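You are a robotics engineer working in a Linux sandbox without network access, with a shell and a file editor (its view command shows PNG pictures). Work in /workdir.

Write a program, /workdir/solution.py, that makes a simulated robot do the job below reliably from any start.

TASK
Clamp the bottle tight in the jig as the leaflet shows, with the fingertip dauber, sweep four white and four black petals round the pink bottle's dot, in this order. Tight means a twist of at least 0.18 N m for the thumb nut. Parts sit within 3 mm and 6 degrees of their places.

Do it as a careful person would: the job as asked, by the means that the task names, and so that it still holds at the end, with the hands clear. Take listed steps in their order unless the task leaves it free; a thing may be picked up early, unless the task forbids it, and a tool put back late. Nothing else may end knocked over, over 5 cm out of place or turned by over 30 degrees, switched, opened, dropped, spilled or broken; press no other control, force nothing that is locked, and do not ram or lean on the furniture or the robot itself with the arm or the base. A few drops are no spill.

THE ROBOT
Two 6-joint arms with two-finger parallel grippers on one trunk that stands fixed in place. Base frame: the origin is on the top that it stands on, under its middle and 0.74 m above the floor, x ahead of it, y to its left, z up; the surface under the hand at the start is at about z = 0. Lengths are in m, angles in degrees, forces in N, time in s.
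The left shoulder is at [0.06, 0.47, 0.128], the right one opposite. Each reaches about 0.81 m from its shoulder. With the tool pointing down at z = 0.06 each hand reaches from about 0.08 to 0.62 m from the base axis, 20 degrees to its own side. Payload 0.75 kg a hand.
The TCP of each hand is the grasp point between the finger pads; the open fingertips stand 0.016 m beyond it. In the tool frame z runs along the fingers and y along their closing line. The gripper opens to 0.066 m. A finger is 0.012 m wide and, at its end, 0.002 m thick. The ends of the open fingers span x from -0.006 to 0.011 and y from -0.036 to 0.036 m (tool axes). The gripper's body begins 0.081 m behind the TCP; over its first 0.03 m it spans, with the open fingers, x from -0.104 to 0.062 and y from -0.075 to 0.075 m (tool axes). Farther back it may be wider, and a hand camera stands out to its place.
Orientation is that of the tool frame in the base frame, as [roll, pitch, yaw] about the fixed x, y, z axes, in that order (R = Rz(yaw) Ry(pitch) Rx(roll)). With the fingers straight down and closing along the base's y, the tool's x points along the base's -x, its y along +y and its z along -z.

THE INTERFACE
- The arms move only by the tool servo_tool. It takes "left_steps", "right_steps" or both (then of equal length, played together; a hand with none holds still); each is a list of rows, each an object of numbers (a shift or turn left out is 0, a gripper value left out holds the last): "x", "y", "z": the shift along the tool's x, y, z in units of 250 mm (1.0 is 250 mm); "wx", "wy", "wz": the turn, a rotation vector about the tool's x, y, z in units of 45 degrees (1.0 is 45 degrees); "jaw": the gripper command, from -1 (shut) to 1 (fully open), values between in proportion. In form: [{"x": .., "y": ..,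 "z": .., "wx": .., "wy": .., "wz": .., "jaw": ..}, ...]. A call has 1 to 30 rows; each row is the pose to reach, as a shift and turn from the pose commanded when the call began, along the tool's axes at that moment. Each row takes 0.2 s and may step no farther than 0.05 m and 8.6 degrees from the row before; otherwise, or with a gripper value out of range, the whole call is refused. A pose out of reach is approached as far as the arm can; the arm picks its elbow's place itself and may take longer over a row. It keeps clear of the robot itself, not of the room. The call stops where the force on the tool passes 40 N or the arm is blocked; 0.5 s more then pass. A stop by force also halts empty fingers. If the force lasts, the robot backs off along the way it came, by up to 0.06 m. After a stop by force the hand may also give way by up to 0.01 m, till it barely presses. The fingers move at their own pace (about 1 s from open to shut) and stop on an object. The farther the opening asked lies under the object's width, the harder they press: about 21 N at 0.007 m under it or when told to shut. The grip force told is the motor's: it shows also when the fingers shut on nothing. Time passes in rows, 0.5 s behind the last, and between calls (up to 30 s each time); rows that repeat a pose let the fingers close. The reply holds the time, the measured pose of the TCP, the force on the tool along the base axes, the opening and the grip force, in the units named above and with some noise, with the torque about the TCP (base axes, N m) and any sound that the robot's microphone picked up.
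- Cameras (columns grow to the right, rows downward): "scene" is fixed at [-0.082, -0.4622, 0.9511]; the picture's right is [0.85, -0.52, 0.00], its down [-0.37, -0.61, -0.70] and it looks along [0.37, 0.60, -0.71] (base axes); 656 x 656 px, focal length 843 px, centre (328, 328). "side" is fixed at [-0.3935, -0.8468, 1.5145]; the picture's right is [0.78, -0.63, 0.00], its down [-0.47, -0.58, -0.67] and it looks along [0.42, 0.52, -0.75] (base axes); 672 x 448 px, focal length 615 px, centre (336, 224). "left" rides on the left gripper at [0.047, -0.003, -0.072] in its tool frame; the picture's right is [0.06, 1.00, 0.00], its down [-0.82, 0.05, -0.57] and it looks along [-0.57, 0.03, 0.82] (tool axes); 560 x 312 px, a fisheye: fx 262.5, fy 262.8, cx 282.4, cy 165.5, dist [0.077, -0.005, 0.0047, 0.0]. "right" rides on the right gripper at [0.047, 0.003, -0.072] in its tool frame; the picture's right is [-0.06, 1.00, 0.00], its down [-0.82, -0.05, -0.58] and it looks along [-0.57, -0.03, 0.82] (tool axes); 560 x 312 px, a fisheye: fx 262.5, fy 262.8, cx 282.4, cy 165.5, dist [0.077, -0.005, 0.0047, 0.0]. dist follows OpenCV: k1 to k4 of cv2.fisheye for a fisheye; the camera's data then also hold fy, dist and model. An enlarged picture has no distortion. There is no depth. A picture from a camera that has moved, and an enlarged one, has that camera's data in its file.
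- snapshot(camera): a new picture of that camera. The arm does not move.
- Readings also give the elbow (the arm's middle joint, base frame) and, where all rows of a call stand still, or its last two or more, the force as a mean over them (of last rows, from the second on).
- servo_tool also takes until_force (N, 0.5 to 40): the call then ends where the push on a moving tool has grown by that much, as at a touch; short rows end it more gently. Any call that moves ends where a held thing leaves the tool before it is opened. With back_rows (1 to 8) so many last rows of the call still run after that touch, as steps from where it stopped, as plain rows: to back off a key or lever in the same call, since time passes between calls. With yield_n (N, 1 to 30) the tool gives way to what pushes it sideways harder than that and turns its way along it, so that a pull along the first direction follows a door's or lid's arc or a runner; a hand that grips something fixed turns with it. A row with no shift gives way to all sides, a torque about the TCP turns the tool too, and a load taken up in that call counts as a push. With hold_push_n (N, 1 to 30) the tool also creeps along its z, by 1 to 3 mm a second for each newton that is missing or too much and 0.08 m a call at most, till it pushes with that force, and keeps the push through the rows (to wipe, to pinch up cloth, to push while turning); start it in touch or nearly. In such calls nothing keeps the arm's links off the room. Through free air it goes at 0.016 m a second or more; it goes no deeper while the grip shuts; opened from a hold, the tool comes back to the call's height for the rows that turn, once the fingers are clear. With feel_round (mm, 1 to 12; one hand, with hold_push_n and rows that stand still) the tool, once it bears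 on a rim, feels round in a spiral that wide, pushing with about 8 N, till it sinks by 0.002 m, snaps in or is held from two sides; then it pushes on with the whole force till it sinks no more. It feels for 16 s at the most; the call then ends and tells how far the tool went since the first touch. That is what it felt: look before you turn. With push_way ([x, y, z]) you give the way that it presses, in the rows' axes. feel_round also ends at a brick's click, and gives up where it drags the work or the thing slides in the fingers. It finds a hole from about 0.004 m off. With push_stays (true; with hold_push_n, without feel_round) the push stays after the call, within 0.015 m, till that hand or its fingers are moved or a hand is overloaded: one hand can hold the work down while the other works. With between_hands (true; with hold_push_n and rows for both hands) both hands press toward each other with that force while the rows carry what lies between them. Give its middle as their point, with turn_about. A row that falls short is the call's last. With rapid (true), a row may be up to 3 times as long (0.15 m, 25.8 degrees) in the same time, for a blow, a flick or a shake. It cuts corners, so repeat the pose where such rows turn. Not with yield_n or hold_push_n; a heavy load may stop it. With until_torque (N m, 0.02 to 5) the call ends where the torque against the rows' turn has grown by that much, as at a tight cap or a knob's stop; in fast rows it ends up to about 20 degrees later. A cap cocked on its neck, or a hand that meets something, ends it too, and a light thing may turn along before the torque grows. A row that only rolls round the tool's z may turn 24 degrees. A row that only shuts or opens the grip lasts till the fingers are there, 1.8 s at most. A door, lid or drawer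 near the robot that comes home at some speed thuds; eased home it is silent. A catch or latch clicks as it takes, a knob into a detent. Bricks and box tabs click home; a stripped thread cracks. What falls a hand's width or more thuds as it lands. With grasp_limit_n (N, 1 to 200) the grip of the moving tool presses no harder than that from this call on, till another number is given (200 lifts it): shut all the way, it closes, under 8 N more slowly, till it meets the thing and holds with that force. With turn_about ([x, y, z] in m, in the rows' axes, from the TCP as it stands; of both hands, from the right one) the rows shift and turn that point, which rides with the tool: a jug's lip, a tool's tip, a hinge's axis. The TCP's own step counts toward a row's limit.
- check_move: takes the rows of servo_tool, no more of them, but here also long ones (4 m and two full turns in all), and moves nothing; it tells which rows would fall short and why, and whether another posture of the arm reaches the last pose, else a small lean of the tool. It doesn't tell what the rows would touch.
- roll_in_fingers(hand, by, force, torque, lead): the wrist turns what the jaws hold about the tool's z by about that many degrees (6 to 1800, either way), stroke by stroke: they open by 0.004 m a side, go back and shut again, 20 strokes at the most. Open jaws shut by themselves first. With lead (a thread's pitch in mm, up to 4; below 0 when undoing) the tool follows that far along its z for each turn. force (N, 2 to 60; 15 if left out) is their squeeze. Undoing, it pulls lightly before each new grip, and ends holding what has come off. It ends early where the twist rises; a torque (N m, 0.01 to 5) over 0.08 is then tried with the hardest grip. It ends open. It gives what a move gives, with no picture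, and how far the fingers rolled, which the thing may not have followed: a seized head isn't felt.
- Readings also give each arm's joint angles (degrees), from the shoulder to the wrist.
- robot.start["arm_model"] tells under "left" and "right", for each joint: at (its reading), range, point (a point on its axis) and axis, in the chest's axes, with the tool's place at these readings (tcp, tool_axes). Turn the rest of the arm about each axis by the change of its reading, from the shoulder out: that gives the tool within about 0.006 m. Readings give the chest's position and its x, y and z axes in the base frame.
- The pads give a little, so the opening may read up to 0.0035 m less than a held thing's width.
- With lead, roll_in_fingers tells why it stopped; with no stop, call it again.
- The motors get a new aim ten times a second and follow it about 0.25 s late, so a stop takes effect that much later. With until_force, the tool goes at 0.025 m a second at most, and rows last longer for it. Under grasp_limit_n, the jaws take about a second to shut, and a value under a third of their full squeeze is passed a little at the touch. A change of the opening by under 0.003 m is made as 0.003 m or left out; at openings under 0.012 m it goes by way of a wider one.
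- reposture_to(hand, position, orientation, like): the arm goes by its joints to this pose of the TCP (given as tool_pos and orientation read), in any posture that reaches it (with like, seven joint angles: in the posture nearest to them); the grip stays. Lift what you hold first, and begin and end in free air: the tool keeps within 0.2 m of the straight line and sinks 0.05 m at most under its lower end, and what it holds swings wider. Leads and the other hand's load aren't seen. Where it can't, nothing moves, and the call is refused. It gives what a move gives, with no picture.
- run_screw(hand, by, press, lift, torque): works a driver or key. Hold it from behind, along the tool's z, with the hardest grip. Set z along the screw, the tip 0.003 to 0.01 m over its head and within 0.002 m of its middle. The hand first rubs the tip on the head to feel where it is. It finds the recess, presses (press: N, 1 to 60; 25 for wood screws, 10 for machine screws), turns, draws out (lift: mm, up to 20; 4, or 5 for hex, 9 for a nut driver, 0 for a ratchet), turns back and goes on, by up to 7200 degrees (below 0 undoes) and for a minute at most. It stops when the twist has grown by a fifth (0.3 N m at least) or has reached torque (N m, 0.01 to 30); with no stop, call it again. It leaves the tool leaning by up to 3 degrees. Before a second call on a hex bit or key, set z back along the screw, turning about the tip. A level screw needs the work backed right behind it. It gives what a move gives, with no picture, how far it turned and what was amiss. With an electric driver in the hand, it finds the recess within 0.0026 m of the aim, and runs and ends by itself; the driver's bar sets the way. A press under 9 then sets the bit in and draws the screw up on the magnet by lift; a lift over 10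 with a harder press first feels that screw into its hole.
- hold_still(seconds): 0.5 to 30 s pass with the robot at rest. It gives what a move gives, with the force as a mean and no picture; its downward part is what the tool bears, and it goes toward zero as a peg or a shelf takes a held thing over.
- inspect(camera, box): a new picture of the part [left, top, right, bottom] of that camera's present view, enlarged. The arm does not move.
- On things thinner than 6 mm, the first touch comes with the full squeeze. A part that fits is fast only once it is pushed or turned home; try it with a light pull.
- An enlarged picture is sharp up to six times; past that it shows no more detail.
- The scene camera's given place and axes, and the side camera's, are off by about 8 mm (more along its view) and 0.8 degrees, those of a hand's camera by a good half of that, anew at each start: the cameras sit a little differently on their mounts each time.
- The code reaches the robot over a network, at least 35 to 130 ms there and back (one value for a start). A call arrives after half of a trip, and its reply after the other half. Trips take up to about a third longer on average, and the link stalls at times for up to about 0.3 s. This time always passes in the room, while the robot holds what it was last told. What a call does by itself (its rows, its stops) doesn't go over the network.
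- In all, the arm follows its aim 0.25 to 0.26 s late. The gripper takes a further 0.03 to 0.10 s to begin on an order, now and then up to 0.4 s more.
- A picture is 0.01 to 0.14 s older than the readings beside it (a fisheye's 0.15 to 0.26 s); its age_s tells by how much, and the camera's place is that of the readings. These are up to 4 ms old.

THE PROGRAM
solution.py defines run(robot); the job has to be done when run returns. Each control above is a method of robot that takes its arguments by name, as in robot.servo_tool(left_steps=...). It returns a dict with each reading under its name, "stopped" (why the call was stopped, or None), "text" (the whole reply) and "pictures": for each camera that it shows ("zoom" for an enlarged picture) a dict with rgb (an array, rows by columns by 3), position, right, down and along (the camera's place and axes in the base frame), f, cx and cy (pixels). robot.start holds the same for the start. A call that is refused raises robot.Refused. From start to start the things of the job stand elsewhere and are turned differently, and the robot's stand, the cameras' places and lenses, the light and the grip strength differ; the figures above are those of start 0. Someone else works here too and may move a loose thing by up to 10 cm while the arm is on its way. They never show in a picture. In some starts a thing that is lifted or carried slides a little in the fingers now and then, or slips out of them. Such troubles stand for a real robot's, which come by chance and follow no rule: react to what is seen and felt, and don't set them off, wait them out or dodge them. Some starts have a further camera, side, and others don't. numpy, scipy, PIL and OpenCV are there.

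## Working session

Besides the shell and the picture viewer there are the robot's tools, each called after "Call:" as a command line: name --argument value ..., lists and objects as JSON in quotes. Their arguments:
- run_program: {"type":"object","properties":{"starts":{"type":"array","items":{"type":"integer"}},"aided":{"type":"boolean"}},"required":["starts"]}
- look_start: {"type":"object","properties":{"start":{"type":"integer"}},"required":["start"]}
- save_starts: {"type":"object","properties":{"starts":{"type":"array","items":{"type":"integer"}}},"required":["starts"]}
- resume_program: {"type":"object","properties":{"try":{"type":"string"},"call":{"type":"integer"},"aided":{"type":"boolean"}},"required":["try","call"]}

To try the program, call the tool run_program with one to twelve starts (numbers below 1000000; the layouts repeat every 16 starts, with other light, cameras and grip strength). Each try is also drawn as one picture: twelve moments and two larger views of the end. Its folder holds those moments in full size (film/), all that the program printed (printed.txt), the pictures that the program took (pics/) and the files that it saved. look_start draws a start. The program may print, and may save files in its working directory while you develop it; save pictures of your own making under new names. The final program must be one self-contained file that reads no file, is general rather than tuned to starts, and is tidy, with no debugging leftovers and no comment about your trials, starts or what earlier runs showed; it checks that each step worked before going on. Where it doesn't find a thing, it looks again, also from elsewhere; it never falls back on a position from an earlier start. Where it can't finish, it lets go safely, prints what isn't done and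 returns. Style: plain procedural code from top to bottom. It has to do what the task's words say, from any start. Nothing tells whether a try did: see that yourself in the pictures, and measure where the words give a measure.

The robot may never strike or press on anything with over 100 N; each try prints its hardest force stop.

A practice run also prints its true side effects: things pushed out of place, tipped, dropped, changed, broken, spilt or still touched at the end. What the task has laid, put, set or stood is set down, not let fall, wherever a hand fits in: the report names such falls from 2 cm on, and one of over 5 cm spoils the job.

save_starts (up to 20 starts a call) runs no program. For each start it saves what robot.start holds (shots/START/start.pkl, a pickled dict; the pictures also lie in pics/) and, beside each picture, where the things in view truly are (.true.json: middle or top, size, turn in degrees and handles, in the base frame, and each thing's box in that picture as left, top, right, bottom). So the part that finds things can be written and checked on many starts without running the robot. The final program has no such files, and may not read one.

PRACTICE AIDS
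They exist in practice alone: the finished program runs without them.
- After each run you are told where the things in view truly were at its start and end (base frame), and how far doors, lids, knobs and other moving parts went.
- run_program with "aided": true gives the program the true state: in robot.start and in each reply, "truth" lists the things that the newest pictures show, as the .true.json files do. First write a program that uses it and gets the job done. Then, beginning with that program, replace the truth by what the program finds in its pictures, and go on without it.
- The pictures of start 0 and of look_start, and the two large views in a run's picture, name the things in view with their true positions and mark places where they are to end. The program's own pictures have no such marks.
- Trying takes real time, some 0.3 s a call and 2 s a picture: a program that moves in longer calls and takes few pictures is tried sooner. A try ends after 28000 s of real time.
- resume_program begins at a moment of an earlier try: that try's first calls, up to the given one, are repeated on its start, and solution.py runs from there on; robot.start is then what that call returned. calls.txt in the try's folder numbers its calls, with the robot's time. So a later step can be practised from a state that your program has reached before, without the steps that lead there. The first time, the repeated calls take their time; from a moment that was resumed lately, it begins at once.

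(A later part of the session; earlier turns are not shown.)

```bash
cd /workdir; cat src/a_geom.py src/b_shapes.py src/c_vision.py
```

```text
from functools import cache
from heapq import heappop, heappush
from itertools import product

import cv2
import numpy as np
from scipy.ndimage import grey_opening, median_filter
from scipy.optimize import least_squares
from scipy.spatial import ConvexHull
from scipy.spatial.transform import Rotation

MM = 0.001
DEG = np.pi / 180


# ---------------------------------------------------------------- poses (4 x 4 matrices)

def pose(p=(0, 0, 0), R=np.eye(3)):
    T = np.eye(4)
    T[:3, :3], T[:3, 3] = R, p
    return T


def shift(x=0.0, y=0.0, z=0.0):
    return pose((x, y, z))


def turn(axis, degrees):
    return pose(R=Rotation.from_euler(axis, degrees, degrees=True).as_matrix())


def inv(T):
    return pose(-T[:3, :3].T @ T[:3, 3], T[:3, :3].T)


def carry(T, points):
    return np.asarray(points) @ T[:3, :3].T + T[:3, 3]


def from_vector(v):
    return pose(v[:3], Rotation.from_rotvec(v[3:]).as_matrix())


def to_vector(T):
    return np.r_[T[:3, 3], Rotation.from_matrix(T[:3, :3]).as_rotvec()]


def unit(v):
    return v / np.maximum(np.linalg.norm(v, axis=-1, keepdims=True), 1e-12)


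def heading(T):
    return np.arctan2(T[1, 0], T[0, 0]) / DEG


def wrap(degrees, period=360):
    return (degrees + period / 2) % period - period / 2


def spread(mm, degrees):
    """Six standard deviations of a pose, from millimetres and degrees (one figure or three each)."""
    return np.r_[np.ones(3) * mm * MM, np.ones(3) * degrees * DEG]


# ---------------------------------------------------------------- shapes (built from millimetres)

def stroke(a, b, pitch=2.0):
    """Points along a straight edge, each with the edge's direction."""
    a, b = np.array(a, float), np.array(b, float)
    length = np.linalg.norm(b - a)
    trim = min(1.0 / length, 0.3)
    s = np.linspace(trim, 1 - trim, max(1, int(length / pitch)))[:, None]
    return np.c_[(a + s * (b - a)) * MM, np.tile((b - a) / length, (len(s), 1))]


def polygon(corners, pitch=2.0):
    return np.concatenate([stroke(a, b, pitch) for a, b in zip(corners, np.roll(corners, -1, 0))])


def rectangle(y, width, depth, z, pitch=2.0):
    return polygon([(a * width / 2, y + b * depth / 2, z) for a, b in ((1, 1), (-1, 1), (-1, -1), (1, -1))], pitch)


def ring(x, y, z, radius, count=24):
    a = np.arange(count) * 2 * np.pi / count
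    return np.c_[np.c_[x + radius * np.cos(a), y + radius * np.sin(a), z + 0 * a] * MM, -np.sin(a), np.cos(a), 0 * a]


def plate_edges(profile, thickness, smooth=()):
    """Edges of an upright plate with this (x, z) profile; smooth corners have no edge across."""
    half = thickness / 2
    faces = [polygon([(x, y, z) for x, z in profile]) for y in (half, -half)]
    return faces + [stroke((x, -half, z), (x, half, z), 1.0) for k, (x, z) in enumerate(profile) if k not in smooth]


def solid(points, grow=-0.25):
    """The points' convex hull: its face planes, moved outward by grow, and its corners."""
    hull = ConvexHull(np.array(points, float))
    planes = np.unique(np.round(hull.equations, 5), axis=0)
    return {"planes": np.c_[planes[:, :3], (planes[:, 3] - grow) * MM], "corners": hull.points[hull.vertices] * MM}


def block(xs, ys, zs, grow=-0.25):
    return solid([(x, y, z) for x in xs for y in ys for z in zs], grow)


def slab(profile, thickness):
    return solid([(x, y, z) for x, z in profile for y in (thickness / 2, -thickness / 2)])


def turned(origin, axis, profile, grow=-0.4):
    """The convex solid of a (length, radius) profile turned round an axis."""
    u = np.array([0, 1.0, 0])
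    v = np.cross(axis, u)
    return solid([np.array(origin) + s * np.array(axis) + r * (u * np.cos(a) + v * np.sin(a))
                  for s, r in profile for a in np.arange(12) * np.pi / 6], grow)


def lathe(origin, axis, profile, pitch=2.0):
    """Samples of a (length, radius) profile, from which a round part's contour is worked out."""
    lengths, radii = np.array(profile, float).T
    s = np.arange(lengths[0] + 0.5, lengths[-1], pitch)
    slope = np.interp(s + 0.5, lengths, radii) - np.interp(s - 0.5, lengths, radii)
    return np.array(origin) * MM, np.array(axis, float), s * MM, np.interp(s, lengths, radii) * MM, slope


def shape(edges, solids, lathes=(), tint=None):
    return {"edges": np.concatenate([np.zeros((0, 6))] + list(edges)), "solids": solids, "lathes": lathes, "tint": tint}


def skin(solids, pitch):
    """Points spread over the surface of solids, about pitch millimetres apart."""
    points = []
    for body in solids:
        for a, b, c in body["corners"][ConvexHull(body["corners"]).simplices]:
            count = int(max(np.linalg.norm(side) for side in (a - b, b - c, c - a)) / (pitch * MM)) + 2
            u, v = np.triu_indices(count)
            points.append(a + np.outer(u, b - a) / (count - 1) + np.outer(count - 1 - v, c - a) / (count - 1))
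    points = np.concatenate([body["corners"] for body in solids] + points)
    return points[np.unique(np.round(points / (0.8 * pitch * MM)), axis=0, return_index=True)[1]]


# ---------------------------------------------------------------- the things of the job

PLATE, SLOT_FLOOR = 18.0, 6.0        # heights in the jig, whose y runs toward the bottle's neck
SHANK_TOP, STUD_TOP = 102.0, 123.0   # a stud's shank fits the parts' holes closely, its threaded end loosely
RACK_FLOOR = 4.0                     # the height at which parts stand in their rack
# A tint is a set of weights for the logarithms of red, green and blue, and the least sum that counts.
TEAL, RED = ((-1, 0.5, 0.5), 0.08), ((1, -1, 0), 0.42)
YELLOW, PINK = ((0.3, 0.7, -1), 0.58), ((0.3, -1, 0.7), 0.0)
STUDS = ((36, 90), (-36, 90))
SLOTS = ((-105, 81), (-15, 81), (-154, 51), (154, 51))
BOTTLE_PROFILE = ((-145, 22), (-142, 28), (-137, 31.3), (-130, 33.4), (-120, 35.1), (-100, 35.8), (-15, 35.8),
                  (-5, 35.4), (5, 33.6), (15, 30.1), (25, 26.3), (35, 23.3), (45, 21.5), (70, 19.3), (100, 16.4),
                  (117, 13.8), (145, 13.3))


def jig_shape():
    edges = [rectangle(0, 110, 350, PLATE, 4), rectangle(0, 110, 350, 0, 8)]
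    edges += [rectangle(y, length, 13, PLATE) for y, length in SLOTS] + [ring(x, y, STUD_TOP, 3, 12) for x, y in STUDS]
    studs = [turned((x, y, 0), (0, 0, 1), ((PLATE, 4), (STUD_TOP - 1, 4))) for x, y in STUDS]
    return shape(edges, [block((-55, 55), (-175, 175), (0, PLATE))] + studs,
                 [lathe((x, y, 0), (0, 0, 1), ((PLATE + 4, 4), (STUD_TOP - 2, 4))) for x, y in STUDS])


def saddle_shape():
    profile = [(-40, 0), (40, 0), (40, 45.5), (30, 45.5), (0, 15.5), (-30, 45.5), (-40, 45.5)]
    halves = [slab([(-side, 0), (40 * side, 0), (40 * side, 45.5), (30 * side, 45.5), (-side, 14.5)], 12)
              for side in (1, -1)]
    return shape(plate_edges(profile, 11.8), halves, tint=TEAL)


def stop_shape():
    arc = [(14 + 11 * np.cos(a), 67 + 11 * np.sin(a)) for a in np.linspace(0, np.pi / 2, 4)]
    profile = [(-25, 0), (25, 0)] + arc + [(-x, z) for x, z in arc[::-1]]
    corners = [lathe((x, 0, 67), (0, 1, 0), ((-5.5, 11), (5.5, 11)), 0.7) for x in (14, -14)]
    return shape(plate_edges(profile, 11.8, smooth=range(2, 10)), [slab(profile, 12)], corners, RED)


def rest_shape():
    profile = [(-48, 0), (48, 0), (48, 74), (20, 74), (20, 35.7), (-20, 35.7), (-20, 74), (-48, 74)]
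    posts = [block((20 * side, 48 * side), (-10, 10), (0, 74)) for side in (1, -1)]
    return shape(plate_edges(profile, 19.8) + [ring(x, 0, 74, 4.8, 16) for x, _ in STUDS],
                 posts + [block((-22, 22), (-10, 10), (0, 35.7))])


def bar_shape():
    profile = [(-48, 0), (48, 0), (48, 14), (-48, 14)]
    return shape(plate_edges(profile, 19.8) + [ring(x, 0, 14, 4.8, 16) for x, _ in STUDS], [slab(profile, 20)],
                 tint=YELLOW)


def nut_shape():
    return shape([ring(0, 0, 17, 13.3, 36), ring(0, 0, 17, 4.2, 16), ring(0, 0, 5.5, 13.7, 36)],
                 [turned((0, 0, 0), (0, 0, 1), ((0, 7), (5.5, 13.7), (16, 13.7), (17, 13.3)))],
                 [lathe((0, 0, 0), (0, 0, 1), ((5.5, 13.7), (16, 13.7)), 1.0)])


def bottle_shape():
    """The bottle lies with its middle at the origin and its neck toward -x."""
    pieces = [turned((0, 0, 0), (-1, 0, 0), BOTTLE_PROFILE[a:b], -0.8) for a, b in ((0, 10), (9, 12), (11, 17))]
    ends = [ring(0, 0, -s, r, 24)[:, [2, 0, 1, 5, 3, 4]] for s, r in ((-145, 22), (144, 12))]
    return shape(ends, pieces, [lathe((0, 0, 0), (-1, 0, 0), BOTTLE_PROFILE[:-1])], PINK)


def rack_shape():
    slots = ((-75, 83), (-25, 53), (25, 83), (75, 53))
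    return shape([rectangle(0, 100, 200, 14, 3)] + [rectangle(y, length, 15, 14) for y, length in slots],
                 [block((-50, 50), (-100, 100), (0, 14))])


def dauber_shape():
    """The dauber stands on its tip."""
    foam = [(6 - 6 * np.cos(a), 6 * np.sin(a)) for a in np.linspace(0.05, np.pi / 2, 8)] + [(12, 6)]
    profiles = (foam, ((12, 8), (89, 8), (92, 6)))
    return shape([ring(0, 0, 12, 8, 36)], [turned((0, 0, 0), (0, 0, 1), profile, -0.25) for profile in profiles],
                 [lathe((0, 0, 0), (0, 0, 1), profile, 1.0) for profile in profiles])


def handle_shape():
    """What shows of the dauber above its block."""
    profile = ((32, 8), (89, 8), (92, 6))
    return shape([ring(0, 0, 92, 6.5)], [turned((0, 0, 0), (0, 0, 1), profile)], [lathe((0, 0, 0), (0, 0, 1), profile)])


def holder_shape():
    uprights = [stroke((x, y, 0), (x, y, 34)) for x in (22.5, -22.5) for y in (22.5, -22.5)]
    return shape([rectangle(0, 45, 45, 34), rectangle(0, 45, 45, 0), ring(0, 0, 34, 9.1)] + uprights,
                 [block((-22.5, 22.5), (-22.5, 22.5), (0, 34))])


def kind(name, shape_of_part, colour, grips=(), height=0.0):
    """A sort of part.

    colour gives the ranges of its lightness, redness and yellowness, as logarithms and beside the table's wood.
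    A grip is a place (x, z) on the part for the fingertips, the turn of their closing line from the
    part's y, and the width that they close on. height is that of the part's origin over the table.
    """
    return {"name": name, "shape": shape_of_part, "skin": skin(shape_of_part["solids"], 8), "colour": colour,
            "grips": grips, "height": height * MM}


ANY = (-9, 9)
WOOD, PAPER = (ANY, (-0.07, 0.25), (-0.12, 0.2)), ((-0.45, 9), (-0.26, -0.07), (-0.31, -0.13))
WHITE, BLACK = ((0.15, 9), (-0.3, -0.07), (-0.4, -0.15)), ((-9, -0.8), (-0.3, -0.08), (-0.4, -0.17))
SADDLE = kind("saddle", saddle_shape(), (ANY, (-9, -0.3), (-9, -0.13)), ((24, 25, 0, 12), (32, 33, 0, 12), (-24, 25, 0, 12)))
STOP = kind("end stop", stop_shape(), (ANY, (0.32, 9), ANY), ((4, 42, 0, 12), (4, 60, 0, 12)))
REST = kind("neck rest", rest_shape(), ((-9, -0.25), (-0.08, 0.22), (-0.24, 0.12)),
            ((0, 26, 0, 20), (34, 60, 0, 20), (34, 60, 90, 28), (34, 60, -90, 28)))
BOTTLE = kind("bottle", bottle_shape(), ((-0.4, 9), (-0.13, 0.1), (-9, -0.29)), height=40)
BAR = kind("clamp bar", bar_shape(), (ANY, (-0.2, 0.2), (0.22, 9)), [(x, z, 0, 20) for x in (10, -10) for z in (5, 8)])
NUT = kind("thumb nut", nut_shape(), ((-9, -0.2), (-0.27, -0.07), (-0.4, -0.14)), ((1, 6, 0, 28),))
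HANDLE = kind("dauber", handle_shape(), (ANY, (-9, -0.22), (-0.08, 9)), height=4)
DAUBER = kind("dauber", dauber_shape(), HANDLE["colour"], height=4)
HOLDER = kind("dauber's block", holder_shape(), WOOD)

# ---------------------------------------------------------------- pictures and edge fitting

def prepare(picture):
    """A picture's lens data, with a smoothed copy in which edges count by their contrast."""
    view = dict(picture)
    view["image"] = cv2.GaussianBlur(np.log(picture["rgb"].astype(np.float32) + 20), (0, 0), 0.7)
    view["told"] = pose(picture["position"],
                        Rotation.from_matrix(np.c_[picture["right"], picture["down"], picture["along"]]).as_matrix())
    view["camera"], view["open"] = view["told"], np.ones(picture["rgb"].shape[:2], np.uint8)
    return view


def project(view, points):
    """Pixels of points given in the camera's frame."""
    x, y, z = points[..., 0], points[..., 1], points[..., 2]
    if view.get("model") == "fisheye":
        r = np.maximum(np.hypot(x, y), 1e-9)
        angle = np.minimum(np.arctan2(r, z), 1.5)
        scale = angle * np.polyval(np.r_[view["dist"][::-1], 1], angle ** 2) / r
    else:
        scale = 1 / np.maximum(z, 1e-3)
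    return np.stack([view["cx"] + view["f"] * x * scale, view["cy"] + view.get("fy", view["f"]) * y * scale], -1)


def rays(view, pixels):
    """Unit directions of pixels in the camera's frame."""
    xy = (np.asarray(pixels, float) - [view["cx"], view["cy"]]) / [view["f"], view.get("fy", view["f"])]
    if view.get("model") != "fisheye":
        return unit(np.concatenate([xy, np.ones_like(xy[..., :1])], -1))
    table = np.linspace(0, 1.5, 300)
    angle = np.interp(np.linalg.norm(xy, axis=-1, keepdims=True),
                      table * np.polyval(np.r_[view["dist"][::-1], 1], table ** 2), table)
    return np.concatenate([unit(xy) * np.sin(angle), np.cos(angle)], -1)


def on_level(view, camera, pixels, z):
    """Where the rays through these pixels meet the level plane at height z."""
    ways = rays(view, pixels) @ camera[:3, :3].T
    return camera[:3, 3] + ways * (z - camera[2, 3]) / np.minimum(ways[..., 2:], -1e-3)


def in_frame(view, pixels, margin=3):
    rows, columns = view["rgb"].shape[:2]
    return ((pixels >= margin) & (pixels <= [columns - 1 - margin, rows - 1 - margin])).all(-1)


def sample(image, pixels):
    flat = pixels.reshape(len(pixels), -1, 2).astype(np.float32)
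    values = cv2.remap(image, flat, None, cv2.INTER_LINEAR, borderMode=cv2.BORDER_REPLICATE)
    return values.reshape(pixels.shape[:-1] + image.shape[2:])


def hidden(eye, points, things):
    """Which points lie behind a solid of these things, seen from the eye."""
    covered = np.zeros(len(points), bool)
    for thing in things:
        back = inv(thing["pose"])
        start, ends = carry(back, eye), carry(back, points)
        for body in thing["shape"]["solids"]:
            planes = body["planes"]
            gap = planes[:, :3] @ start + planes[:, 3]
            rate = (ends - start) @ planes[:, :3].T
            crossing = -gap / np.where(np.abs(rate) < 1e-12, 1e-12, rate)
            enter = np.where(rate < 0, crossing, 0).max(1)
            leave = np.where(rate >= 0, crossing, 1).min(1)
            covered |= enter < leave
    return covered


def outline(thing, eye):
    """Points and directions, in the thing's frame, of its edges and of its round parts' contours."""
    eye = carry(inv(thing["pose"]), eye)
    rows = [thing["shape"]["edges"]]
    for origin, axis, s, r, slope in thing["shape"]["lathes"]:
        along = (eye - origin) @ axis
        across = eye - origin - along * axis
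        toward, aside = unit(across), np.cross(axis, unit(across))
        cosine = (r + slope * (along - s)) / max(np.linalg.norm(across), 1e-6)
        seen = np.abs(cosine) < 0.95
        for side in (1, -1):
            out = np.outer(cosine[seen], toward) + side * np.outer(np.sqrt(1 - cosine[seen] ** 2), aside)
            points = origin + np.outer(s[seen], axis) + r[seen, None] * out
            rows.append(np.c_[points, unit(np.cross(out - np.outer(slope[seen], axis), eye - points))])
    return np.concatenate(rows)


def traces(view, relative, edges):
    """Pixels and unit normals of edge points; relative is their thing's pose in the camera's frame."""
    points = carry(relative, edges[:, :3])
    pixels = project(view, points)
    along = project(view, points + 1e-4 * edges[:, 3:] @ relative[:3, :3].T) - pixels
    return pixels, unit(along[:, ::-1] * [1, -1])


def visible_edges(view, camera, thing, blockers):
    edges = outline(thing, camera[:3, 3])
    points = carry(thing["pose"], edges[:, :3])
    sight = unit(points - camera[:3, 3])
    keep = in_frame(view, project(view, carry(inv(camera), points))) & (sight @ camera[:3, 2] > 0.3)
    keep &= np.abs((sight * (edges[:, 3:] @ thing["pose"][:3, :3].T)).sum(1)) < 0.995
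    edges, points = edges[keep], points[keep]
    return edges[~hidden(camera[:3, 3], points, [thing] + [b for b in blockers if b is not thing])]


def tinted(colours, tint):
    """How surely, from 0 to 1, these logarithmic colours are of a tint."""
    return np.clip(0.5 + (colours @ np.float32(tint[0]) - tint[1]) / 0.12, 0, 1)


def nearest_steps(view, pixels, normals, reach, tint=None):
    """For each point, the distance along its normal to the likeliest colour step, and its strength.

    With a tint, steps that have it on one side are preferred.
    """
    offsets = np.arange(-reach - 1.5, reach + 1.6, 0.5)
    tangents = normals[:, ::-1] * [1, -1]
    lines = pixels[:, None] + offsets[:, None] * normals[:, None]
    profile = sum(sample(view["image"], lines + k * tangents[:, None]) for k in (-2, -1, 0, 1, 2)) / 5
    slope = np.linalg.norm(profile[:, 4:] - profile[:, :-4], axis=-1)
    middle, before, after = slope[:, 1:-1], slope[:, :-2], slope[:, 2:]
    places = offsets[3:-3] + 0.25 * (after - before) / np.maximum(2 * middle - before - after, 1e-6)
    peaks = (middle >= before) & (middle > after)
    merit = np.where(peaks, np.sqrt(np.minimum(middle, 0.8)) * np.exp(-0.5 * (offsets[3:-3] / (0.8 * reach)) ** 2), 0)
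    if tint:
        own = tinted(profile, tint)
        merit *= 0.25 + 0.75 * np.maximum(own[:, :-6], own[:, 6:])
    best = merit.argmax(1)[:, None]
    strength = np.take_along_axis(np.where(peaks, middle, 0), best, 1)[:, 0]
    return np.where(strength > 0, np.take_along_axis(places, best, 1)[:, 0], 0), strength


def edge_rates(view, relative, edges, normals):
    """How far the edge points move along their normals as their thing shifts and turns in its own frame."""
    points = carry(relative, edges[:, :3])
    base = project(view, points)
    push = np.stack([((project(view, points + 1e-5 * axis) - base) * normals).sum(1) / 1e-5
                     for axis in relative[:3, :3].T], 1)
    return np.c_[push, np.cross(edges[:, :3], push)]


def transfer(T):
    """Carries a small shift and turn from the frame at T to the frame that T is given in."""
    A = np.zeros((6, 6))
    A[:3, :3] = A[3:, 3:] = T[:3, :3]
    A[:3, 3:] = np.cross(T[:3, 3], T[:3, :3].T).T
    return A


def fit(views, camera, things, blockers=(), doubt=None, reaches=(8, 5, 3, 2, 2)):
    """Moves the camera and the things until the things' edges lie on the pictures' colour steps.

    The views share one camera. doubt is the covariance of its pose (None: it is fixed); a thing's
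    "doubt" tells how far it may be from its "guess". Each thing gets a new "pose", its "match"
    (the share of its edges that were found) and their "count". Returns the camera's pose.
    """
    first, size = camera, 6 * (len(things) + 1)
    finest = min(view["f"] for view in views)
    for reach in reaches:
        found = []
        for view in views:
            span = min(reach * (view["f"] / finest if reach > 2 else 1), 30)
            for k, thing in enumerate(things):
                edges = visible_edges(view, camera, thing, list(things) + list(blockers))
                if len(edges):
                    pixels, normals = traces(view, inv(camera) @ thing["pose"], edges)
                    offsets, strength = nearest_steps(view, pixels, normals, span, thing["shape"]["tint"])
                    crowding = np.minimum(1, view["f"] / 400) if len(views) > 1 else 1
                    found.append((view, k, edges, normals, pixels + offsets[:, None] * normals,
                                  crowding * np.clip((strength - 0.04) / 0.15, 0, 1), span))
        for _ in range(3):
            H, g = np.zeros((size, size)), np.zeros(size)
            H[:6, :6] = np.linalg.inv(np.eye(6) * 1e-14 + (0 if doubt is None else doubt))
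            g[:6] = -H[:6, :6] @ to_vector(inv(first) @ camera)
            for k, thing in enumerate(things):
                own = slice(6 * k + 6, 6 * k + 12)
                H[own, own] = np.linalg.inv(np.eye(6) * 1e-14 + thing["doubt"])
                g[own] = -H[own, own] @ to_vector(inv(thing["guess"]) @ thing["pose"])
                thing["count"], thing["hits"] = 0, 0
            for view, k, edges, normals, targets, trust, span in found:
                relative = inv(camera) @ things[k]["pose"]
                miss = ((targets - project(view, carry(relative, edges[:, :3]))) * normals).sum(1)
                scale = max(0.35 * span, 0.7)
                weight = trust / (1 + (miss / scale) ** 2) ** 2 / (2 * scale) ** 2
                J = np.zeros((len(edges), size))
                J[:, 6 * k + 6:6 * k + 12] = edge_rates(view, relative, edges, normals)
                J[:, :6] = -J[:, 6 * k + 6:6 * k + 12] @ transfer(inv(relative))
                H += J.T @ (J * weight[:, None])
                g += J.T @ (weight * miss)
                things[k]["count"] += len(edges)
                things[k]["hits"] += ((trust > 0.1) & (np.abs(miss) < 1.2 + 0.0008 * view["f"])).sum()
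            step = np.linalg.solve(H, g)
            camera = camera @ from_vector(step[:6])
            for k, thing in enumerate(things):
                thing["pose"] = thing["pose"] @ from_vector(step[6 * k + 6:6 * k + 12])
    for thing in things:
        thing["match"] = thing["hits"] / max(thing["count"], 1)
    views[0]["doubt"] = np.linalg.inv(H)[:6, :6]
    return camera


def edge_maps(view, slack):
    """For eight edge directions, how strong an edge of that direction lies within slack pixels."""
    dx, dy = (cv2.Sobel(view["image"], cv2.CV_32F, *order) / 4 for order in ((1, 0), (0, 1)))
    total = np.sqrt((dx ** 2 + dy ** 2).sum(-1)) + 1e-6
    disc = cv2.getStructuringElement(cv2.MORPH_ELLIPSE, (2 * slack + 1, 2 * slack + 1))
    maps = []
    for angle in np.arange(8) * np.pi / 8:
        part = np.linalg.norm(dx * np.cos(angle) + dy * np.sin(angle), axis=-1) / total
        strength = (np.clip((total - 0.06) / 0.25, 0, 1) * part ** 10).astype(np.float32)
        maps.append(cv2.GaussianBlur(cv2.dilate(strength, disc), (0, 0), 0.5 * slack + 0.3))
    return np.stack(maps)


def agreement(view, maps, relatives, edges):
    """Mean edge strength under a thing's edges, for many poses of it in the camera's frame."""
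    points = np.einsum("kij,nj->kni", relatives[:, :3, :3], edges[:, :3]) + relatives[:, None, :3, 3]
    pixels = project(view, points)
    along = project(view, points + 1e-3 * np.einsum("kij,nj->kni", relatives[:, :3, :3], edges[:, 3:])) - pixels
    bins = np.round(np.arctan2(-along[..., 0], along[..., 1]) * 8 / np.pi).astype(int) % 8
    inside = in_frame(view, pixels, 1)
    u, v = np.round(np.where(inside[..., None], pixels, 0)).astype(int).transpose(2, 0, 1)
    return np.where(inside, maps[bins, v, u], 0.15).mean(1)


def scatter(T, covariance, count, rng):
    """Poses drawn at random round T, with this covariance in T's own frame."""
    steps = rng.multivariate_normal(np.zeros(6), covariance, count, method="eigh")
    moves = np.tile(np.eye(4), (count, 1, 1))
    moves[:, :3, :3], moves[:, :3, 3] = Rotation.from_rotvec(steps[:, 3:]).as_matrix(), steps[:, :3]
    return T @ moves


def climb(first, covariance, merit, count):
    """The pose of the highest merit round a first one, by ever narrower random tries; merit gets them and a slack."""
    rng, seeds = np.random.default_rng(0), first[None]
    for slack, narrowing in ((5, 1.1), (3, 0.35), (2, 0.15), (1, 0.06)):
        tries = np.concatenate([seeds] + [scatter(T, covariance * narrowing ** 2, count // len(seeds), rng)
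                                          for T in seeds])
        seeds = tries[np.argsort(-merit(tries, slack))[:12]]
    return seeds[0]


def search(view, camera, thing, blockers, covariance, count=2500):
    """The pose of a thing that suits the picture's edges best, within a covariance round its pose."""
    edges = visible_edges(view, camera, thing, blockers)
    if len(edges) < 10:
        return thing["pose"]
    edges, precision = edges[::1 + len(edges) // 160], np.linalg.inv(covariance + np.eye(6) * 1e-10)

    def merit(tries, slack):
        away = inv(thing["pose"]) @ tries
        away = np.c_[away[:, :3, 3], Rotation.from_matrix(away[:, :3, :3]).as_rotvec()]
        return agreement(view, edge_maps(view, slack), inv(camera) @ tries, edges) - 0.002 * ((away @ precision) * away).sum(1)

    return climb(thing["pose"], covariance, merit, count)


def placed(shape, T, mm=0.0, degrees=0.0, pivot=np.eye(4)):
    """A thing of this shape, believed to be at T within so many millimetres and degrees, in the axes of its pivot."""
    A = transfer(pivot)
    return {"shape": shape, "pose": T, "guess": T, "doubt": A @ np.diag(spread(np.array(mm), np.array(degrees)) ** 2) @ A.T}


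def locate(view, camera, guesses, blockers):
    """Searches a picture for a thing within ever wider doubts, until it is plainly found.

    Each guess is the thing with one such doubt. Returns the one whose fit explains the most edges.
    """
    best, most = guesses[0], 0
    for thing in guesses:
        wide = np.trace(thing["doubt"][3:, 3:]) > (9 * DEG) ** 2 or np.trace(thing["doubt"][:3, :3]) > (15 * MM) ** 2
        thing["pose"] = search(view, camera, thing, blockers, thing["doubt"], 4000 if wide else 1000)
        fit([view], camera, [thing], blockers, reaches=(4, 3, 2, 2))
        if thing["count"] <= 20:
            thing["match"] = 0.0
        elif 2 * thing["hits"] - thing["count"] > 1.1 * most:
            best, most = thing, 2 * thing["hits"] - thing["count"]
        if len(guesses) > 1 and guesses[0]["match"] <= 0.87: debug("      located %.2f of %d" % (thing["match"], thing["count"]))  # debug
        if best["match"] > 0.87:
            break
    return best
```

```bash
cd /workdir; cat src/d_arm.py src/e_plan.py src/f_look.py
```

```text
# ---------------------------------------------------------------- the arms

JOINTS = [0, 1, 3, 4, 5, 6]            # the third of the seven readings belongs to no joint
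DOWN = pose(R=np.diag([-1.0, 1.0, -1.0]))
FULL_OPENING, EMPTY = 66.0, 6.0        # millimetres; fingers that shut further than EMPTY hold nothing
WRIST_REACH = 0.597                    # from the shoulder, with the elbow still a little bent
TIPS = shift(3.9 * MM, 0, 15.5 * MM)   # the point between the fingertips, in the tool's frame
# What is unknown about an arm: six joint offsets (degrees), the sag of shoulder, elbow and
# wrist (degrees per N m), and the place of its foot beside the jig (mm).
ERROR_SPREAD = np.r_[2.0, 2.0, 2.0, 3.0, 3.0, 3.0, 0.2, 0.4, 1.0, 1.0, 20.0, 20.0, 1.0]


class Failed(Exception):
    """A step of the job could not be done."""


def new_arm(robot, side):
    first = robot.start
    arm = {"robot": robot, "side": side, "model": first["arm_model"][side], "errors": np.zeros(len(ERROR_SPREAD)),
           "error_doubt": np.diag(ERROR_SPREAD ** 2), "sightings": [], "fix": np.zeros(6), "load": None,
           "chest": pose(first["chest position"], np.array(first["chest axes"]).T)}
    note(arm, first)
    arm["mount"] = inv(arm["read"]) @ prepare(first["pictures"][side])["told"]
    arm["home"] = arm["angles"]
    arm["foot"] = carry(arm["chest"], arm["model"]["point"][0]) * [1, 1, 0]
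    return arm


def note(arm, reply):
    side = arm["side"]
    arm["reply"] = reply
    arm["read"] = pose(reply[side + "_tool_pos"],
                       Rotation.from_euler("xyz", reply[side + "_orientation"], degrees=True).as_matrix())
    arm["angles"] = np.array(reply[side + "_joint angles"])[JOINTS]
    arm["opening"] = reply[side + "_opening"] / MM
    arm["force"] = np.array(reply.get(side + "_mean force", reply[side + "_force"]))
    return reply


def forward(arm, angles):
    """Tool poses, joint axes and points on them, for rows of six joint angles."""
    model, angles = arm["model"], np.atleast_2d(angles)
    T = np.tile(arm["chest"], (len(angles), 1, 1))
    axes, points = [], []
    for column, k in enumerate(JOINTS):
        axis, point = unit(np.array(model["axis"][k])), np.array(model["point"][k])
        axes.append(T[:, :3, :3] @ axis)
        points.append(T[:, :3, :3] @ point + T[:, :3, 3])
        step = np.tile(np.eye(4), (len(angles), 1, 1))
        step[:, :3, :3] = Rotation.from_rotvec(np.outer(angles[:, column] - model["at"][k], axis) * DEG).as_matrix()
        step[:, :3, 3] = point - step[:, :3, :3] @ point
        T = T @ step
    tool = pose(model["tcp"], Rotation.from_matrix(np.array(model["tool_axes"]).T).as_matrix())
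    return T @ tool, np.stack(axes, 1), np.stack(points, 1)


def warp(arm, angles, errors):
    """Transforms from the tool's pose as read to its true pose, for rows of joint angles."""
    tools, axes, points = forward(arm, angles)
    hand = tools[:, :3, :3] @ [-0.015, 0, -0.11] + tools[:, :3, 3]
    masses = ((0.8, (points[:, 1] + points[:, 2]) / 2, 1), (0.9, (points[:, 2] + points[:, 4]) / 2, 2), (0.75, hand, 4))
    bent = np.atleast_2d(angles) + errors[:6]
    for joint, sag in zip((1, 2, 3, 4), errors[6:10]):
        for mass, middle, last in masses:
            if joint <= last:
                bent[:, joint] += sag * (np.cross(middle - points[:, joint], [0, 0, -9.8 * mass]) * axes[:, joint]).sum(1)
    return pose(errors[10:] * MM) @ forward(arm, bent)[0] @ np.linalg.inv(tools)


def true_pose(arm, angles):
    return warp(arm, angles, arm["errors"])[0] @ forward(arm, angles)[0][0]


def hand_pose(arm):
    """Where the tool truly is: the reading, corrected by the calibration and by the last look."""
    T = warp(arm, arm["angles"], arm["errors"])[0] @ arm["read"]
    return pose(T[:3, 3] + arm["fix"][:3], Rotation.from_rotvec(arm["fix"][3:]).as_matrix() @ T[:3, :3])


def correct(arm, true):
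    """Takes over a true pose of the tool that was seen in a picture."""
    T = warp(arm, arm["angles"], arm["errors"])[0] @ arm["read"]
    arm["fix"] = np.r_[true[:3, 3] - T[:3, 3], to_vector(true @ inv(T))[3:]]


def pose_doubt(arm):
    """Covariance of the tool's true pose, in its own frame."""
    base = warp(arm, arm["angles"], arm["errors"])[0] @ arm["read"]
    rates = np.stack([to_vector(inv(base) @ warp(arm, arm["angles"], arm["errors"] + 0.01 * step)[0] @ arm["read"])
                      for step in np.eye(len(ERROR_SPREAD))], 1) / 0.01
    return rates @ arm["error_doubt"] @ rates.T + np.diag(spread(1.0, 0.3) ** 2)


def calibrate(arm):
    """Fits the arm's errors to all the tool poses that were seen against the jig."""
    angles, reads, trues, weights = (np.array(column) for column in zip(*arm["sightings"]))

    def misses(errors):
        gaps = np.linalg.inv(trues) @ warp(arm, angles, errors) @ reads
        gaps = np.c_[gaps[:, :3, 3], Rotation.from_matrix(gaps[:, :3, :3]).as_rotvec()]
        return np.r_[np.einsum("kij,kj->ki", weights, gaps).ravel(), errors / ERROR_SPREAD]

    result = least_squares(misses, arm["errors"], loss="soft_l1", f_scale=2.0)
    arm["errors"], arm["error_doubt"] = result.x, np.linalg.inv(result.jac.T @ result.jac)


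def joint_rates(arm, angles):
    """How the tool shifts and turns, in the base's axes, for each degree of each joint."""
    tools, axes, points = forward(arm, angles)
    return np.r_[np.cross(axes[0], tools[0, :3, 3] - points[0]).T, axes[0].T] * DEG


def overreach(arm, angles):
    """For rows of joint angles, how far they are beyond a safe range (degrees) or reach (mm); below zero within both."""
    low, high = np.array(arm["model"]["range"])[JOINTS].T
    points = forward(arm, angles)[2]
    beyond = np.maximum(low + 3 - angles, angles - high + 3).max(-1)
    return np.maximum(beyond, (np.linalg.norm(points[:, 4] - points[:, 1], axis=1) - WRIST_REACH) / MM)


def angles_for(arm, target):
    """Joint angles that put the tool at a true pose with the elbow up, or None if it is out of reach."""
    bearing = np.arctan2(*(target[:3, 3] - 0.19 * target[:3, 2] - arm["foot"])[1::-1]) / DEG
    angles = np.array([arm["model"]["axis"][0][2] * bearing, 10.0, 100.0, 0.0, 70.0, 0.0])
    tools, axes, _ = forward(arm, angles)
    angles[5] = wrap(heading(inv(tools[0]) @ target) * np.sign(axes[0, 5] @ tools[0, :3, 2]))
    for _ in range(20):
        tool = true_pose(arm, angles)
        gap = np.r_[target[:3, 3] - tool[:3, 3], to_vector(target @ inv(tool))[3:]]
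        if np.abs(gap).max() < 1e-4:
            angles[5] = wrap(angles[5])
            return angles if overreach(arm, angles)[0] < 0 else None
        rates = joint_rates(arm, angles)
        step = np.linalg.solve(rates.T @ rates + 1e-9 * np.eye(6), rates.T @ gap)
        angles = angles + step * min(1, 25 / np.abs(step).max())
    return None


def row(step, jaw=None):
    values = dict(zip(("x", "y", "z", "wx", "wy", "wz"), map(float, np.r_[step[:3] / 0.25, step[3:] / DEG / 45])))
    return values if jaw is None else {**values, "jaw": jaw}


def play(arm, rows, **options):
    """Plays rows. Unless options ask for a stop, a stop means that the hand has met or lost something."""
    try:
        reply = note(arm, arm["robot"].servo_tool(**{arm["side"] + "_steps": rows}, **options))
    except arm["robot"].Refused as refusal:
        raise Failed("a move of the %s arm was refused: %s" % (arm["side"], refusal))
    if reply["stopped"] and not options:
        raise Failed("the %s arm %s" % (arm["side"], reply["stopped"].split(";")[0]))
    return reply


def follow(arm, path, rest=1, **options):
    """Plays tool poses, given relative to the present one, in as few calls as they need."""
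    path, origin = list(path) + [path[-1]] * rest, np.eye(4)
    for first in range(0, len(path), 30):
        reply = play(arm, [row(to_vector(inv(origin) @ T)) for T in path[first:first + 30]], **options)
        origin = path[first:first + 30][-1]
        if reply["stopped"]:
            break
    return reply


def eased(step, pace=20.0, spin=6.0):
    """Shares of a step, row by row, that start and end gently: pace mm and spin degrees a row at most."""
    count = int(np.ceil(1.3 * max(np.linalg.norm(step[:3]) / MM / pace, np.linalg.norm(step[3:]) / DEG / spin, 0.1)))
    s = np.arange(1, count + 1) / count
    return s - 0.3 * np.sin(2 * np.pi * s) / (2 * np.pi)


def glide(arm, target, pace=20.0, rest=1, **options):
    """A straight move to a true pose near by."""
    step = to_vector(inv(hand_pose(arm)) @ target)
    return follow(arm, [from_vector(step * s) for s in eased(step, pace)], rest, **options)


def settle(arm, target, mm=(1.0, 1.0, 2.0), degrees=0.7, tries=12, point=np.eye(4)):
    """Nudges a point that rides with the tool to a true pose; the joints stick, so it takes many small steps."""
    for count in range(tries + 1):
        now = hand_pose(arm) @ point
        gap = np.r_[target[:3, 3] - now[:3, 3], to_vector(target @ inv(now))[3:]]
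        if (np.abs(to_vector(inv(target) @ now)) <= spread(np.array(mm), np.array(degrees))).all():
            return True
        if count < tries:
            gap *= np.r_[0.55, 0.55, 0.8, 0.5, 0.5, 0.5] if count else 0.8
            aim = pose(now[:3, 3] + gap[:3], Rotation.from_rotvec(gap[3:]).as_matrix() @ now[:3, :3])
            glide(arm, aim @ inv(point), rest=0)
    return False


def set_opening(arm, millimetres, rows=1, **options):
    jaw = float(np.clip(2 * millimetres / FULL_OPENING - 1, -1, 1))
    return play(arm, [{"jaw": jaw}] * rows, **options)


# ---------------------------------------------------------------- keeping clear

ROOMY = 0.02      # the distance from everything that long moves keep


def finger_solids(opening, grow):
    sections = (((8.9, -1), (0, 2), 15.5), ((20, -21), (5, 26), -39), ((26, -28), (6, 34), -52), ((20, -28), (8, 34), -80))
    return [solid([(x, side * (opening / 2 + y), z) for xs, ys, z in piece for x in xs for y in ys], grow)
            for side in (1, -1) for piece in (sections[:2], sections[1:])]


@cache
def hand_skin(opening):
    """Points on the fingers, the rail, the camera, the mount opposite it and the wrist, in the tool's frame."""
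    body = (((-28, 26), (-75, 75), (-115, -81)), ((35, 62), (-12, 12), (-88, -64)),
            ((-104, -55), (-23, 23), (-140, -98)), ((-32, 32), (-35, 35), (-230, -115)))
    return np.concatenate([skin(finger_solids(opening, 0), 6), skin([block(*ranges) for ranges in body], 13)])


def distance_to(things, clouds):
    """For each cloud of points, its least distance from the things' solids; below zero where it reaches into one."""
    least = np.full(len(clouds), ROOMY + 0.025)
    points, owners = clouds.reshape(-1, 3), np.repeat(np.arange(len(clouds)), clouds.shape[1])
    low, high = points.min(0), points.max(0)
    for thing in things:
        for body in thing["shape"]["solids"]:
            corners = carry(thing["pose"], body["corners"])
            start, end = corners.min(0) - least.max(), corners.max(0) + least.max()
            if (start < high).all() and (end > low).all():
                near = ((points > start) & (points < end)).all(1)
                gaps = carry(inv(thing["pose"]), points[near]) @ body["planes"][:, :3].T + body["planes"][:, 3]
                np.minimum.at(least, owners[near], gaps.max(1))
    return least


def obstacles(arm, room, *spared):
    """All that stands on the table, but for the held part and the spared ones."""
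    parts = [part for part in room["parts"] if not any(part is other for other in (arm["load"], *spared))]
    return [room["jig"]] + room["racks"] + parts


def off_foot(points):
    """How far points, given from the arm's foot, are from the space that the robot keeps free round that foot."""
    radius, height = np.hypot(points[..., 0], points[..., 1]), points[..., 2]
    return np.minimum(np.maximum(radius - 0.106, height - 0.076), np.maximum(radius - 0.068, height - 0.17)).min(-1)


def clearance(arm, room, angles, things, opening, cargo=None):
    """For rows of joint angles, how far the hand, points that it carries and the arm's links are from everything."""
    tools, axes, points = forward(arm, angles)
    true = warp(arm, angles, arm["errors"]) @ tools
    own = hand_skin(round(opening))
    hand = (own if cargo is None else np.concatenate([own, cargo])) @ true[:, :3, :3].transpose(0, 2, 1) + true[:, None, :3, 3]
    own = own @ tools[:, :3, :3].transpose(0, 2, 1) + tools[:, None, :3, 3]
    shoulder, elbow, wrist = points[:, 1], points[:, 2], points[:, 4]
    knee = shoulder + Rotation.from_rotvec(-11.3 * DEG * axes[:, 1]).apply(elbow - shoulder)
    links = np.concatenate([np.linspace(shoulder, knee, 16, axis=1), np.linspace(elbow, wrist, 12, axis=1)], 1)
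    upper_arm = np.linalg.norm(own[:, ::5, None] - links[:, None, :12:2], axis=-1).min((1, 2)) - 0.05
    foot_error = arm["errors"][10:] * MM
    return np.min([distance_to(things + room["walls"], hand), distance_to(room["walls"], links + foot_error) - 0.022,
                   hand[..., 2].min(1) + 0.007, upper_arm, off_foot(own - arm["foot"]),
                   off_foot(hand - arm["foot"] - foot_error) + 0.008], 0)


def cargo_of(arm):
    return carry(arm["grip"], arm["load"]["kind"]["skin"]) if arm["load"] else None


def swing(arm, goal, pace=28.0):
    """A move in which all joints turn evenly to the goal's angles."""
    fine = forward(arm, np.linspace(arm["angles"], goal, 21))[0]
    length, twist = (20 * max(np.linalg.norm(to_vector(inv(a) @ b)[part]) for a, b in zip(fine, fine[1:]))
                     for part in (slice(3), slice(3, 6)))
    shares = eased(np.r_[length, 0, 0, twist, 0, 0], pace if length > 0.08 else pace / 3, 8.0)
    arm["fix"] = np.zeros(6)
    follow(arm, inv(fine[0]) @ forward(arm, arm["angles"] + np.outer(shares, goal - arm["angles"]))[0])


def stations(a, b):
    """Joint angles at short intervals on an even move."""
    return np.linspace(a, b, int(np.abs(b - a)[:5].max() / 1.5 + abs(b - a)[5] / 8) + 3)


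def way_out(arm, start, hub, measure):
    """Joint angles on the roomiest short way from start to the hub, found step by step on a lattice."""
    moves = np.array([move for move in product((-1, 0, 1), (-1, 0, 1), (0, 1)) if any(move)])
    least = min(measure(start)[0] - 0.0015, 0.003)
    hub = np.r_[hub[:5], start[5]]
    queue, visited = [(0.0, 0.0, (0, 0, 0), [tuple(start)])], set()
    while queue and len(visited) < 500:
        _, cost, cell, way = heappop(queue)
        if cell not in visited:
            visited.add(cell)
            here = np.array(way[-1])
            if measure(here)[0] > ROOMY and measure(stations(here, hub)).min() > ROOMY:
                return np.array(way + [hub])
            steps = np.linalg.solve(joint_rates(arm, here), np.c_[moves * 0.012, 0 * moves].T).T * [1, 1, 1, 1, 1, 0]
            steps *= np.minimum(1, 10 / np.abs(steps).max(1, keepdims=True))
            gaps = np.minimum(measure(here + steps / 2), measure(here + steps))
            costs = cost + np.linalg.norm(moves, axis=1) * (1 + 4 * (1 - gaps / ROOMY).clip(0) ** 2)
            remaining = np.linalg.norm(forward(arm, here + steps)[0][:, :3, 3] - forward(arm, hub)[0][0, :3, 3], axis=1)
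            for k in np.flatnonzero((gaps > least) & (overreach(arm, here + steps) < max(overreach(arm, here)[0], 0))):
                heappush(queue, (costs[k] + 2 * remaining[k] / 0.012, costs[k], tuple(cell + moves[k]),
                                 way + [tuple(here + steps[k])]))
    raise Failed("the %s arm finds no clear way" % arm["side"])


def find_way(arm, room, goal):
    """Joint angles to pass on a clear way to the goal: by a hub in free air, with all short cuts that are as safe."""
    things, cargo = obstacles(arm, room), cargo_of(arm)

    def measure(angles):
        return clearance(arm, room, angles, things, arm["opening"], cargo)

    if measure(stations(arm["angles"], goal)).min() > ROOMY:
        return [goal]
    inward = unit(room["jig"]["pose"][:3, 3] - arm["foot"])
    hub = angles_for(arm, pose(arm["foot"] + 0.33 * inward + [0, 0, 0.25]) @ DOWN)
    way = np.concatenate([way_out(arm, arm["angles"], hub, measure), way_out(arm, goal, hub, measure)[::-1]])
    gaps, passed = measure(way).clip(None, ROOMY), [0]
    while passed[-1] < len(way) - 1:
        for k in range(len(way) - 1, passed[-1], -1):
            cut = stations(way[passed[-1]], way[k])
            nearest = np.linalg.norm(cut[:, None, :3] - way[passed[-1]:k + 1, :3], axis=-1).argmin(1)
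            if k == passed[-1] + 1 or (measure(cut) > gaps[passed[-1] + nearest] - 0.002).all():
                passed.append(k)
                break
    debug("way with", len(passed) - 2, "vias; gaps", gaps[passed] / MM)
    return way[passed[1:]]


def travel(arm, room, target, pace=28.0):
    """Goes to a true pose on a clear way."""
    goal = angles_for(arm, target)
    if goal is None:
        raise Failed("a pose is out of the %s arm's reach" % arm["side"])
    for angles in find_way(arm, room, goal):
        swing(arm, angles, pace)


def go_home(arm, room):
    for angles in find_way(arm, room, arm["home"]):
        swing(arm, angles)

# ---------------------------------------------------------------- looking with a hand's camera

def finger_edges(opening):
    """The edges of the two fingers that the hand's camera sees, in the tool's frame."""
    lines = (((8.9, -0.1, 15.5), (-1, -0.1, 15.5), 0.6), ((-1, -0.1, 15.5), (-14, 3.5, -20), 1.5),
             ((8.9, 1.8, 15.5), (15.2, 15.6, -16), 1.5))
    return [stroke(*[(x, side * (opening / 2 + y), z) for x, y, z in (a, b)], pitch)
            for side in (1, -1) for a, b, pitch in lines]


def snapshot(arm):
    return prepare(arm["robot"].snapshot(camera=arm["side"])["pictures"][arm["side"]])


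def enlarged(arm, wide, points, margin=12):
    """An enlarged picture of the part of the hand camera's view that holds these points."""
    pixels = project(wide, carry(inv(hand_pose(arm) @ arm["mount"]), points))
    rows, columns = wide["rgb"].shape[:2]
    low, high = (np.clip(end, 0, [columns, rows]) for end in (pixels.min(0), pixels.max(0)))
    half = np.clip((high - low).max() / 2 + margin, 50, 150)
    middle = np.clip((low + high) / 2, half, [columns - half, rows - half])
    box = [int(value) for value in np.r_[middle - half, middle + half]]
    return prepare(arm["robot"].inspect(camera=arm["side"], box=box)["pictures"]["zoom"])


def own_blockers(arm, tool):
    """What hides the view from the hand itself: the fingers, and what they hold."""
    blockers = [placed(shape([], finger_solids(arm["opening"], 1.0)), tool)]
    if arm["load"]:
        blockers.append(placed(arm["load"]["shape"], tool @ arm["grip"]))
    return blockers


def find_mount(arm):
    """Finds the camera's place on the hand from how it sees the open and half-open fingers."""
    told = None
    for opening in (FULL_OPENING, 36.0, FULL_OPENING):
        set_opening(arm, opening, 4)
        wide = snapshot(arm)
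        fingers = placed(shape(finger_edges(arm["opening"]), []), np.eye(4))
        if told is None:
            told, doubt = inv(arm["read"]) @ wide["told"], np.diag(spread(np.array([4, 4, 6]), 0.35) ** 2)
            A = transfer(told)
            arm["mount"] = inv(search(wide, told, fingers, [], A @ doubt @ A.T, 5000)) @ told
            arm["mount"] = pose(fit([wide], arm["mount"], [fingers], doubt=doubt)[:3, 3], told[:3, :3])
        near = enlarged(arm, wide, carry(hand_pose(arm), fingers["shape"]["edges"][:, :3]), 0)
        arm["mount"] = fit([wide, near], arm["mount"], [fingers], doubt=doubt, reaches=(4, 3, 2, 2))
        doubt = wide["doubt"] + np.diag(spread(0.2, 0.05) ** 2)
    if fingers["match"] < 0.6:
        raise Failed("the %s camera does not make out its fingers" % arm["side"])


def camera_doubt(arm):
    A = transfer(inv(arm["mount"]))
    return A @ pose_doubt(arm) @ A.T


def sight_jig(arm, room, view, wide_search=False):
    """Finds the tool's true pose from the jig's edges, and adds it to the arm's calibration."""
    jig, tool = room["jig"], hand_pose(arm)
    camera, doubt = tool @ arm["mount"], camera_doubt(arm)
    others = [part for part in room["parts"] if part is not arm["load"]]
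    if wide_search:
        A = transfer(inv(jig["pose"]) @ camera)
        seen = search(view, camera, jig, own_blockers(arm, tool) + others, A @ doubt @ A.T, 4000)
        camera = jig["pose"] @ inv(seen) @ camera
    camera = fit([view], camera, [jig], own_blockers(arm, camera @ inv(arm["mount"])) + others, 4 * doubt, (5, 3, 2, 2))
    debug("jig match %.2f of %d" % (jig["match"], jig["count"]), to_vector(inv(tool) @ camera @ inv(arm["mount"])) / spread(1, 1))
    if jig["match"] < 0.75 or jig["count"] < (200 if wide_search else 60):
        return False
    A = transfer(arm["mount"])
    weight = np.linalg.cholesky(np.linalg.inv(A @ view["doubt"] @ A.T + np.diag(spread(0.5, 0.25) ** 2))).T
    arm["sightings"].append((arm["angles"], arm["read"], camera @ inv(arm["mount"]), weight))
    calibrate(arm)
    correct(arm, camera @ inv(arm["mount"]))
    return True


def sight_load(arm, room, view):
    """Finds how the held part sits between the fingers, in which it may have slid and swivelled."""
    blockers = own_blockers(arm, np.eye(4))[:1] + [placed(thing["shape"], inv(hand_pose(arm)) @ thing["pose"])
                                                   for thing in obstacles(arm, room)]
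    load = locate(view, arm["mount"], [placed(arm["load"]["shape"], arm["grip"], mm, degrees, inv(arm["grip"]) @ TIPS)
                                       for mm, degrees in (((2.5, 0.7, 2.5), (1.5, 5, 1.5)), ((6, 1.5, 6), (10, 20, 4)))], blockers)
    debug("load match %.2f of %d" % (load["match"], load["count"]), gap(TIPS, load["pose"] @ inv(arm["grip"]) @ TIPS))
    keep("load", view, arm["mount"], [load], blockers)
    if load["match"] < 0.6 or arm["opening"] < EMPTY:
        raise Failed("the %s has slipped in the fingers" % arm["load"]["kind"]["name"])
    arm["grip"] = load["pose"]


def sight_part(arm, room, part, view, mm=6.0, degrees=5.0, tilt=0.7, rise=3.0, askew=False):
    """Finds a part near where it was last seen: standing upright or, with askew, perhaps not. Returns whether it is there."""
    tool = hand_pose(arm)
    blockers = own_blockers(arm, tool) + obstacles(arm, room, part)
    guesses = [placed(part["shape"], part["pose"], (mm, mm, rise), (tilt, tilt, degrees)), placed(part["shape"], part["pose"], 8, 7)]
    seen = locate(view, tool @ arm["mount"], guesses[:1 + askew], blockers)
    debug(part["kind"]["name"], "match %.2f of %d" % (seen["match"], seen["count"]), gap(part["pose"], seen["pose"]))
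    keep("part", view, tool @ arm["mount"], [seen], blockers)
    if seen["match"] > 0.65:
        part["pose"] = seen["pose"]
    return seen["match"] > 0.65


def aimed(arm, point, distance, yaw, lean=0.0, ahead=-16.0):
    """A tool pose that shows a point at this distance, so many degrees off the camera's axis."""
    R = (turn("z", yaw) @ turn("y", lean) @ DOWN)[:3, :3]
    sight = arm["mount"][:3, :3] @ [0, np.sin(ahead * DEG), np.cos(ahead * DEG)]
    return pose(np.asarray(point) - R @ (arm["mount"][:3, 3] + distance * sight), R)
```

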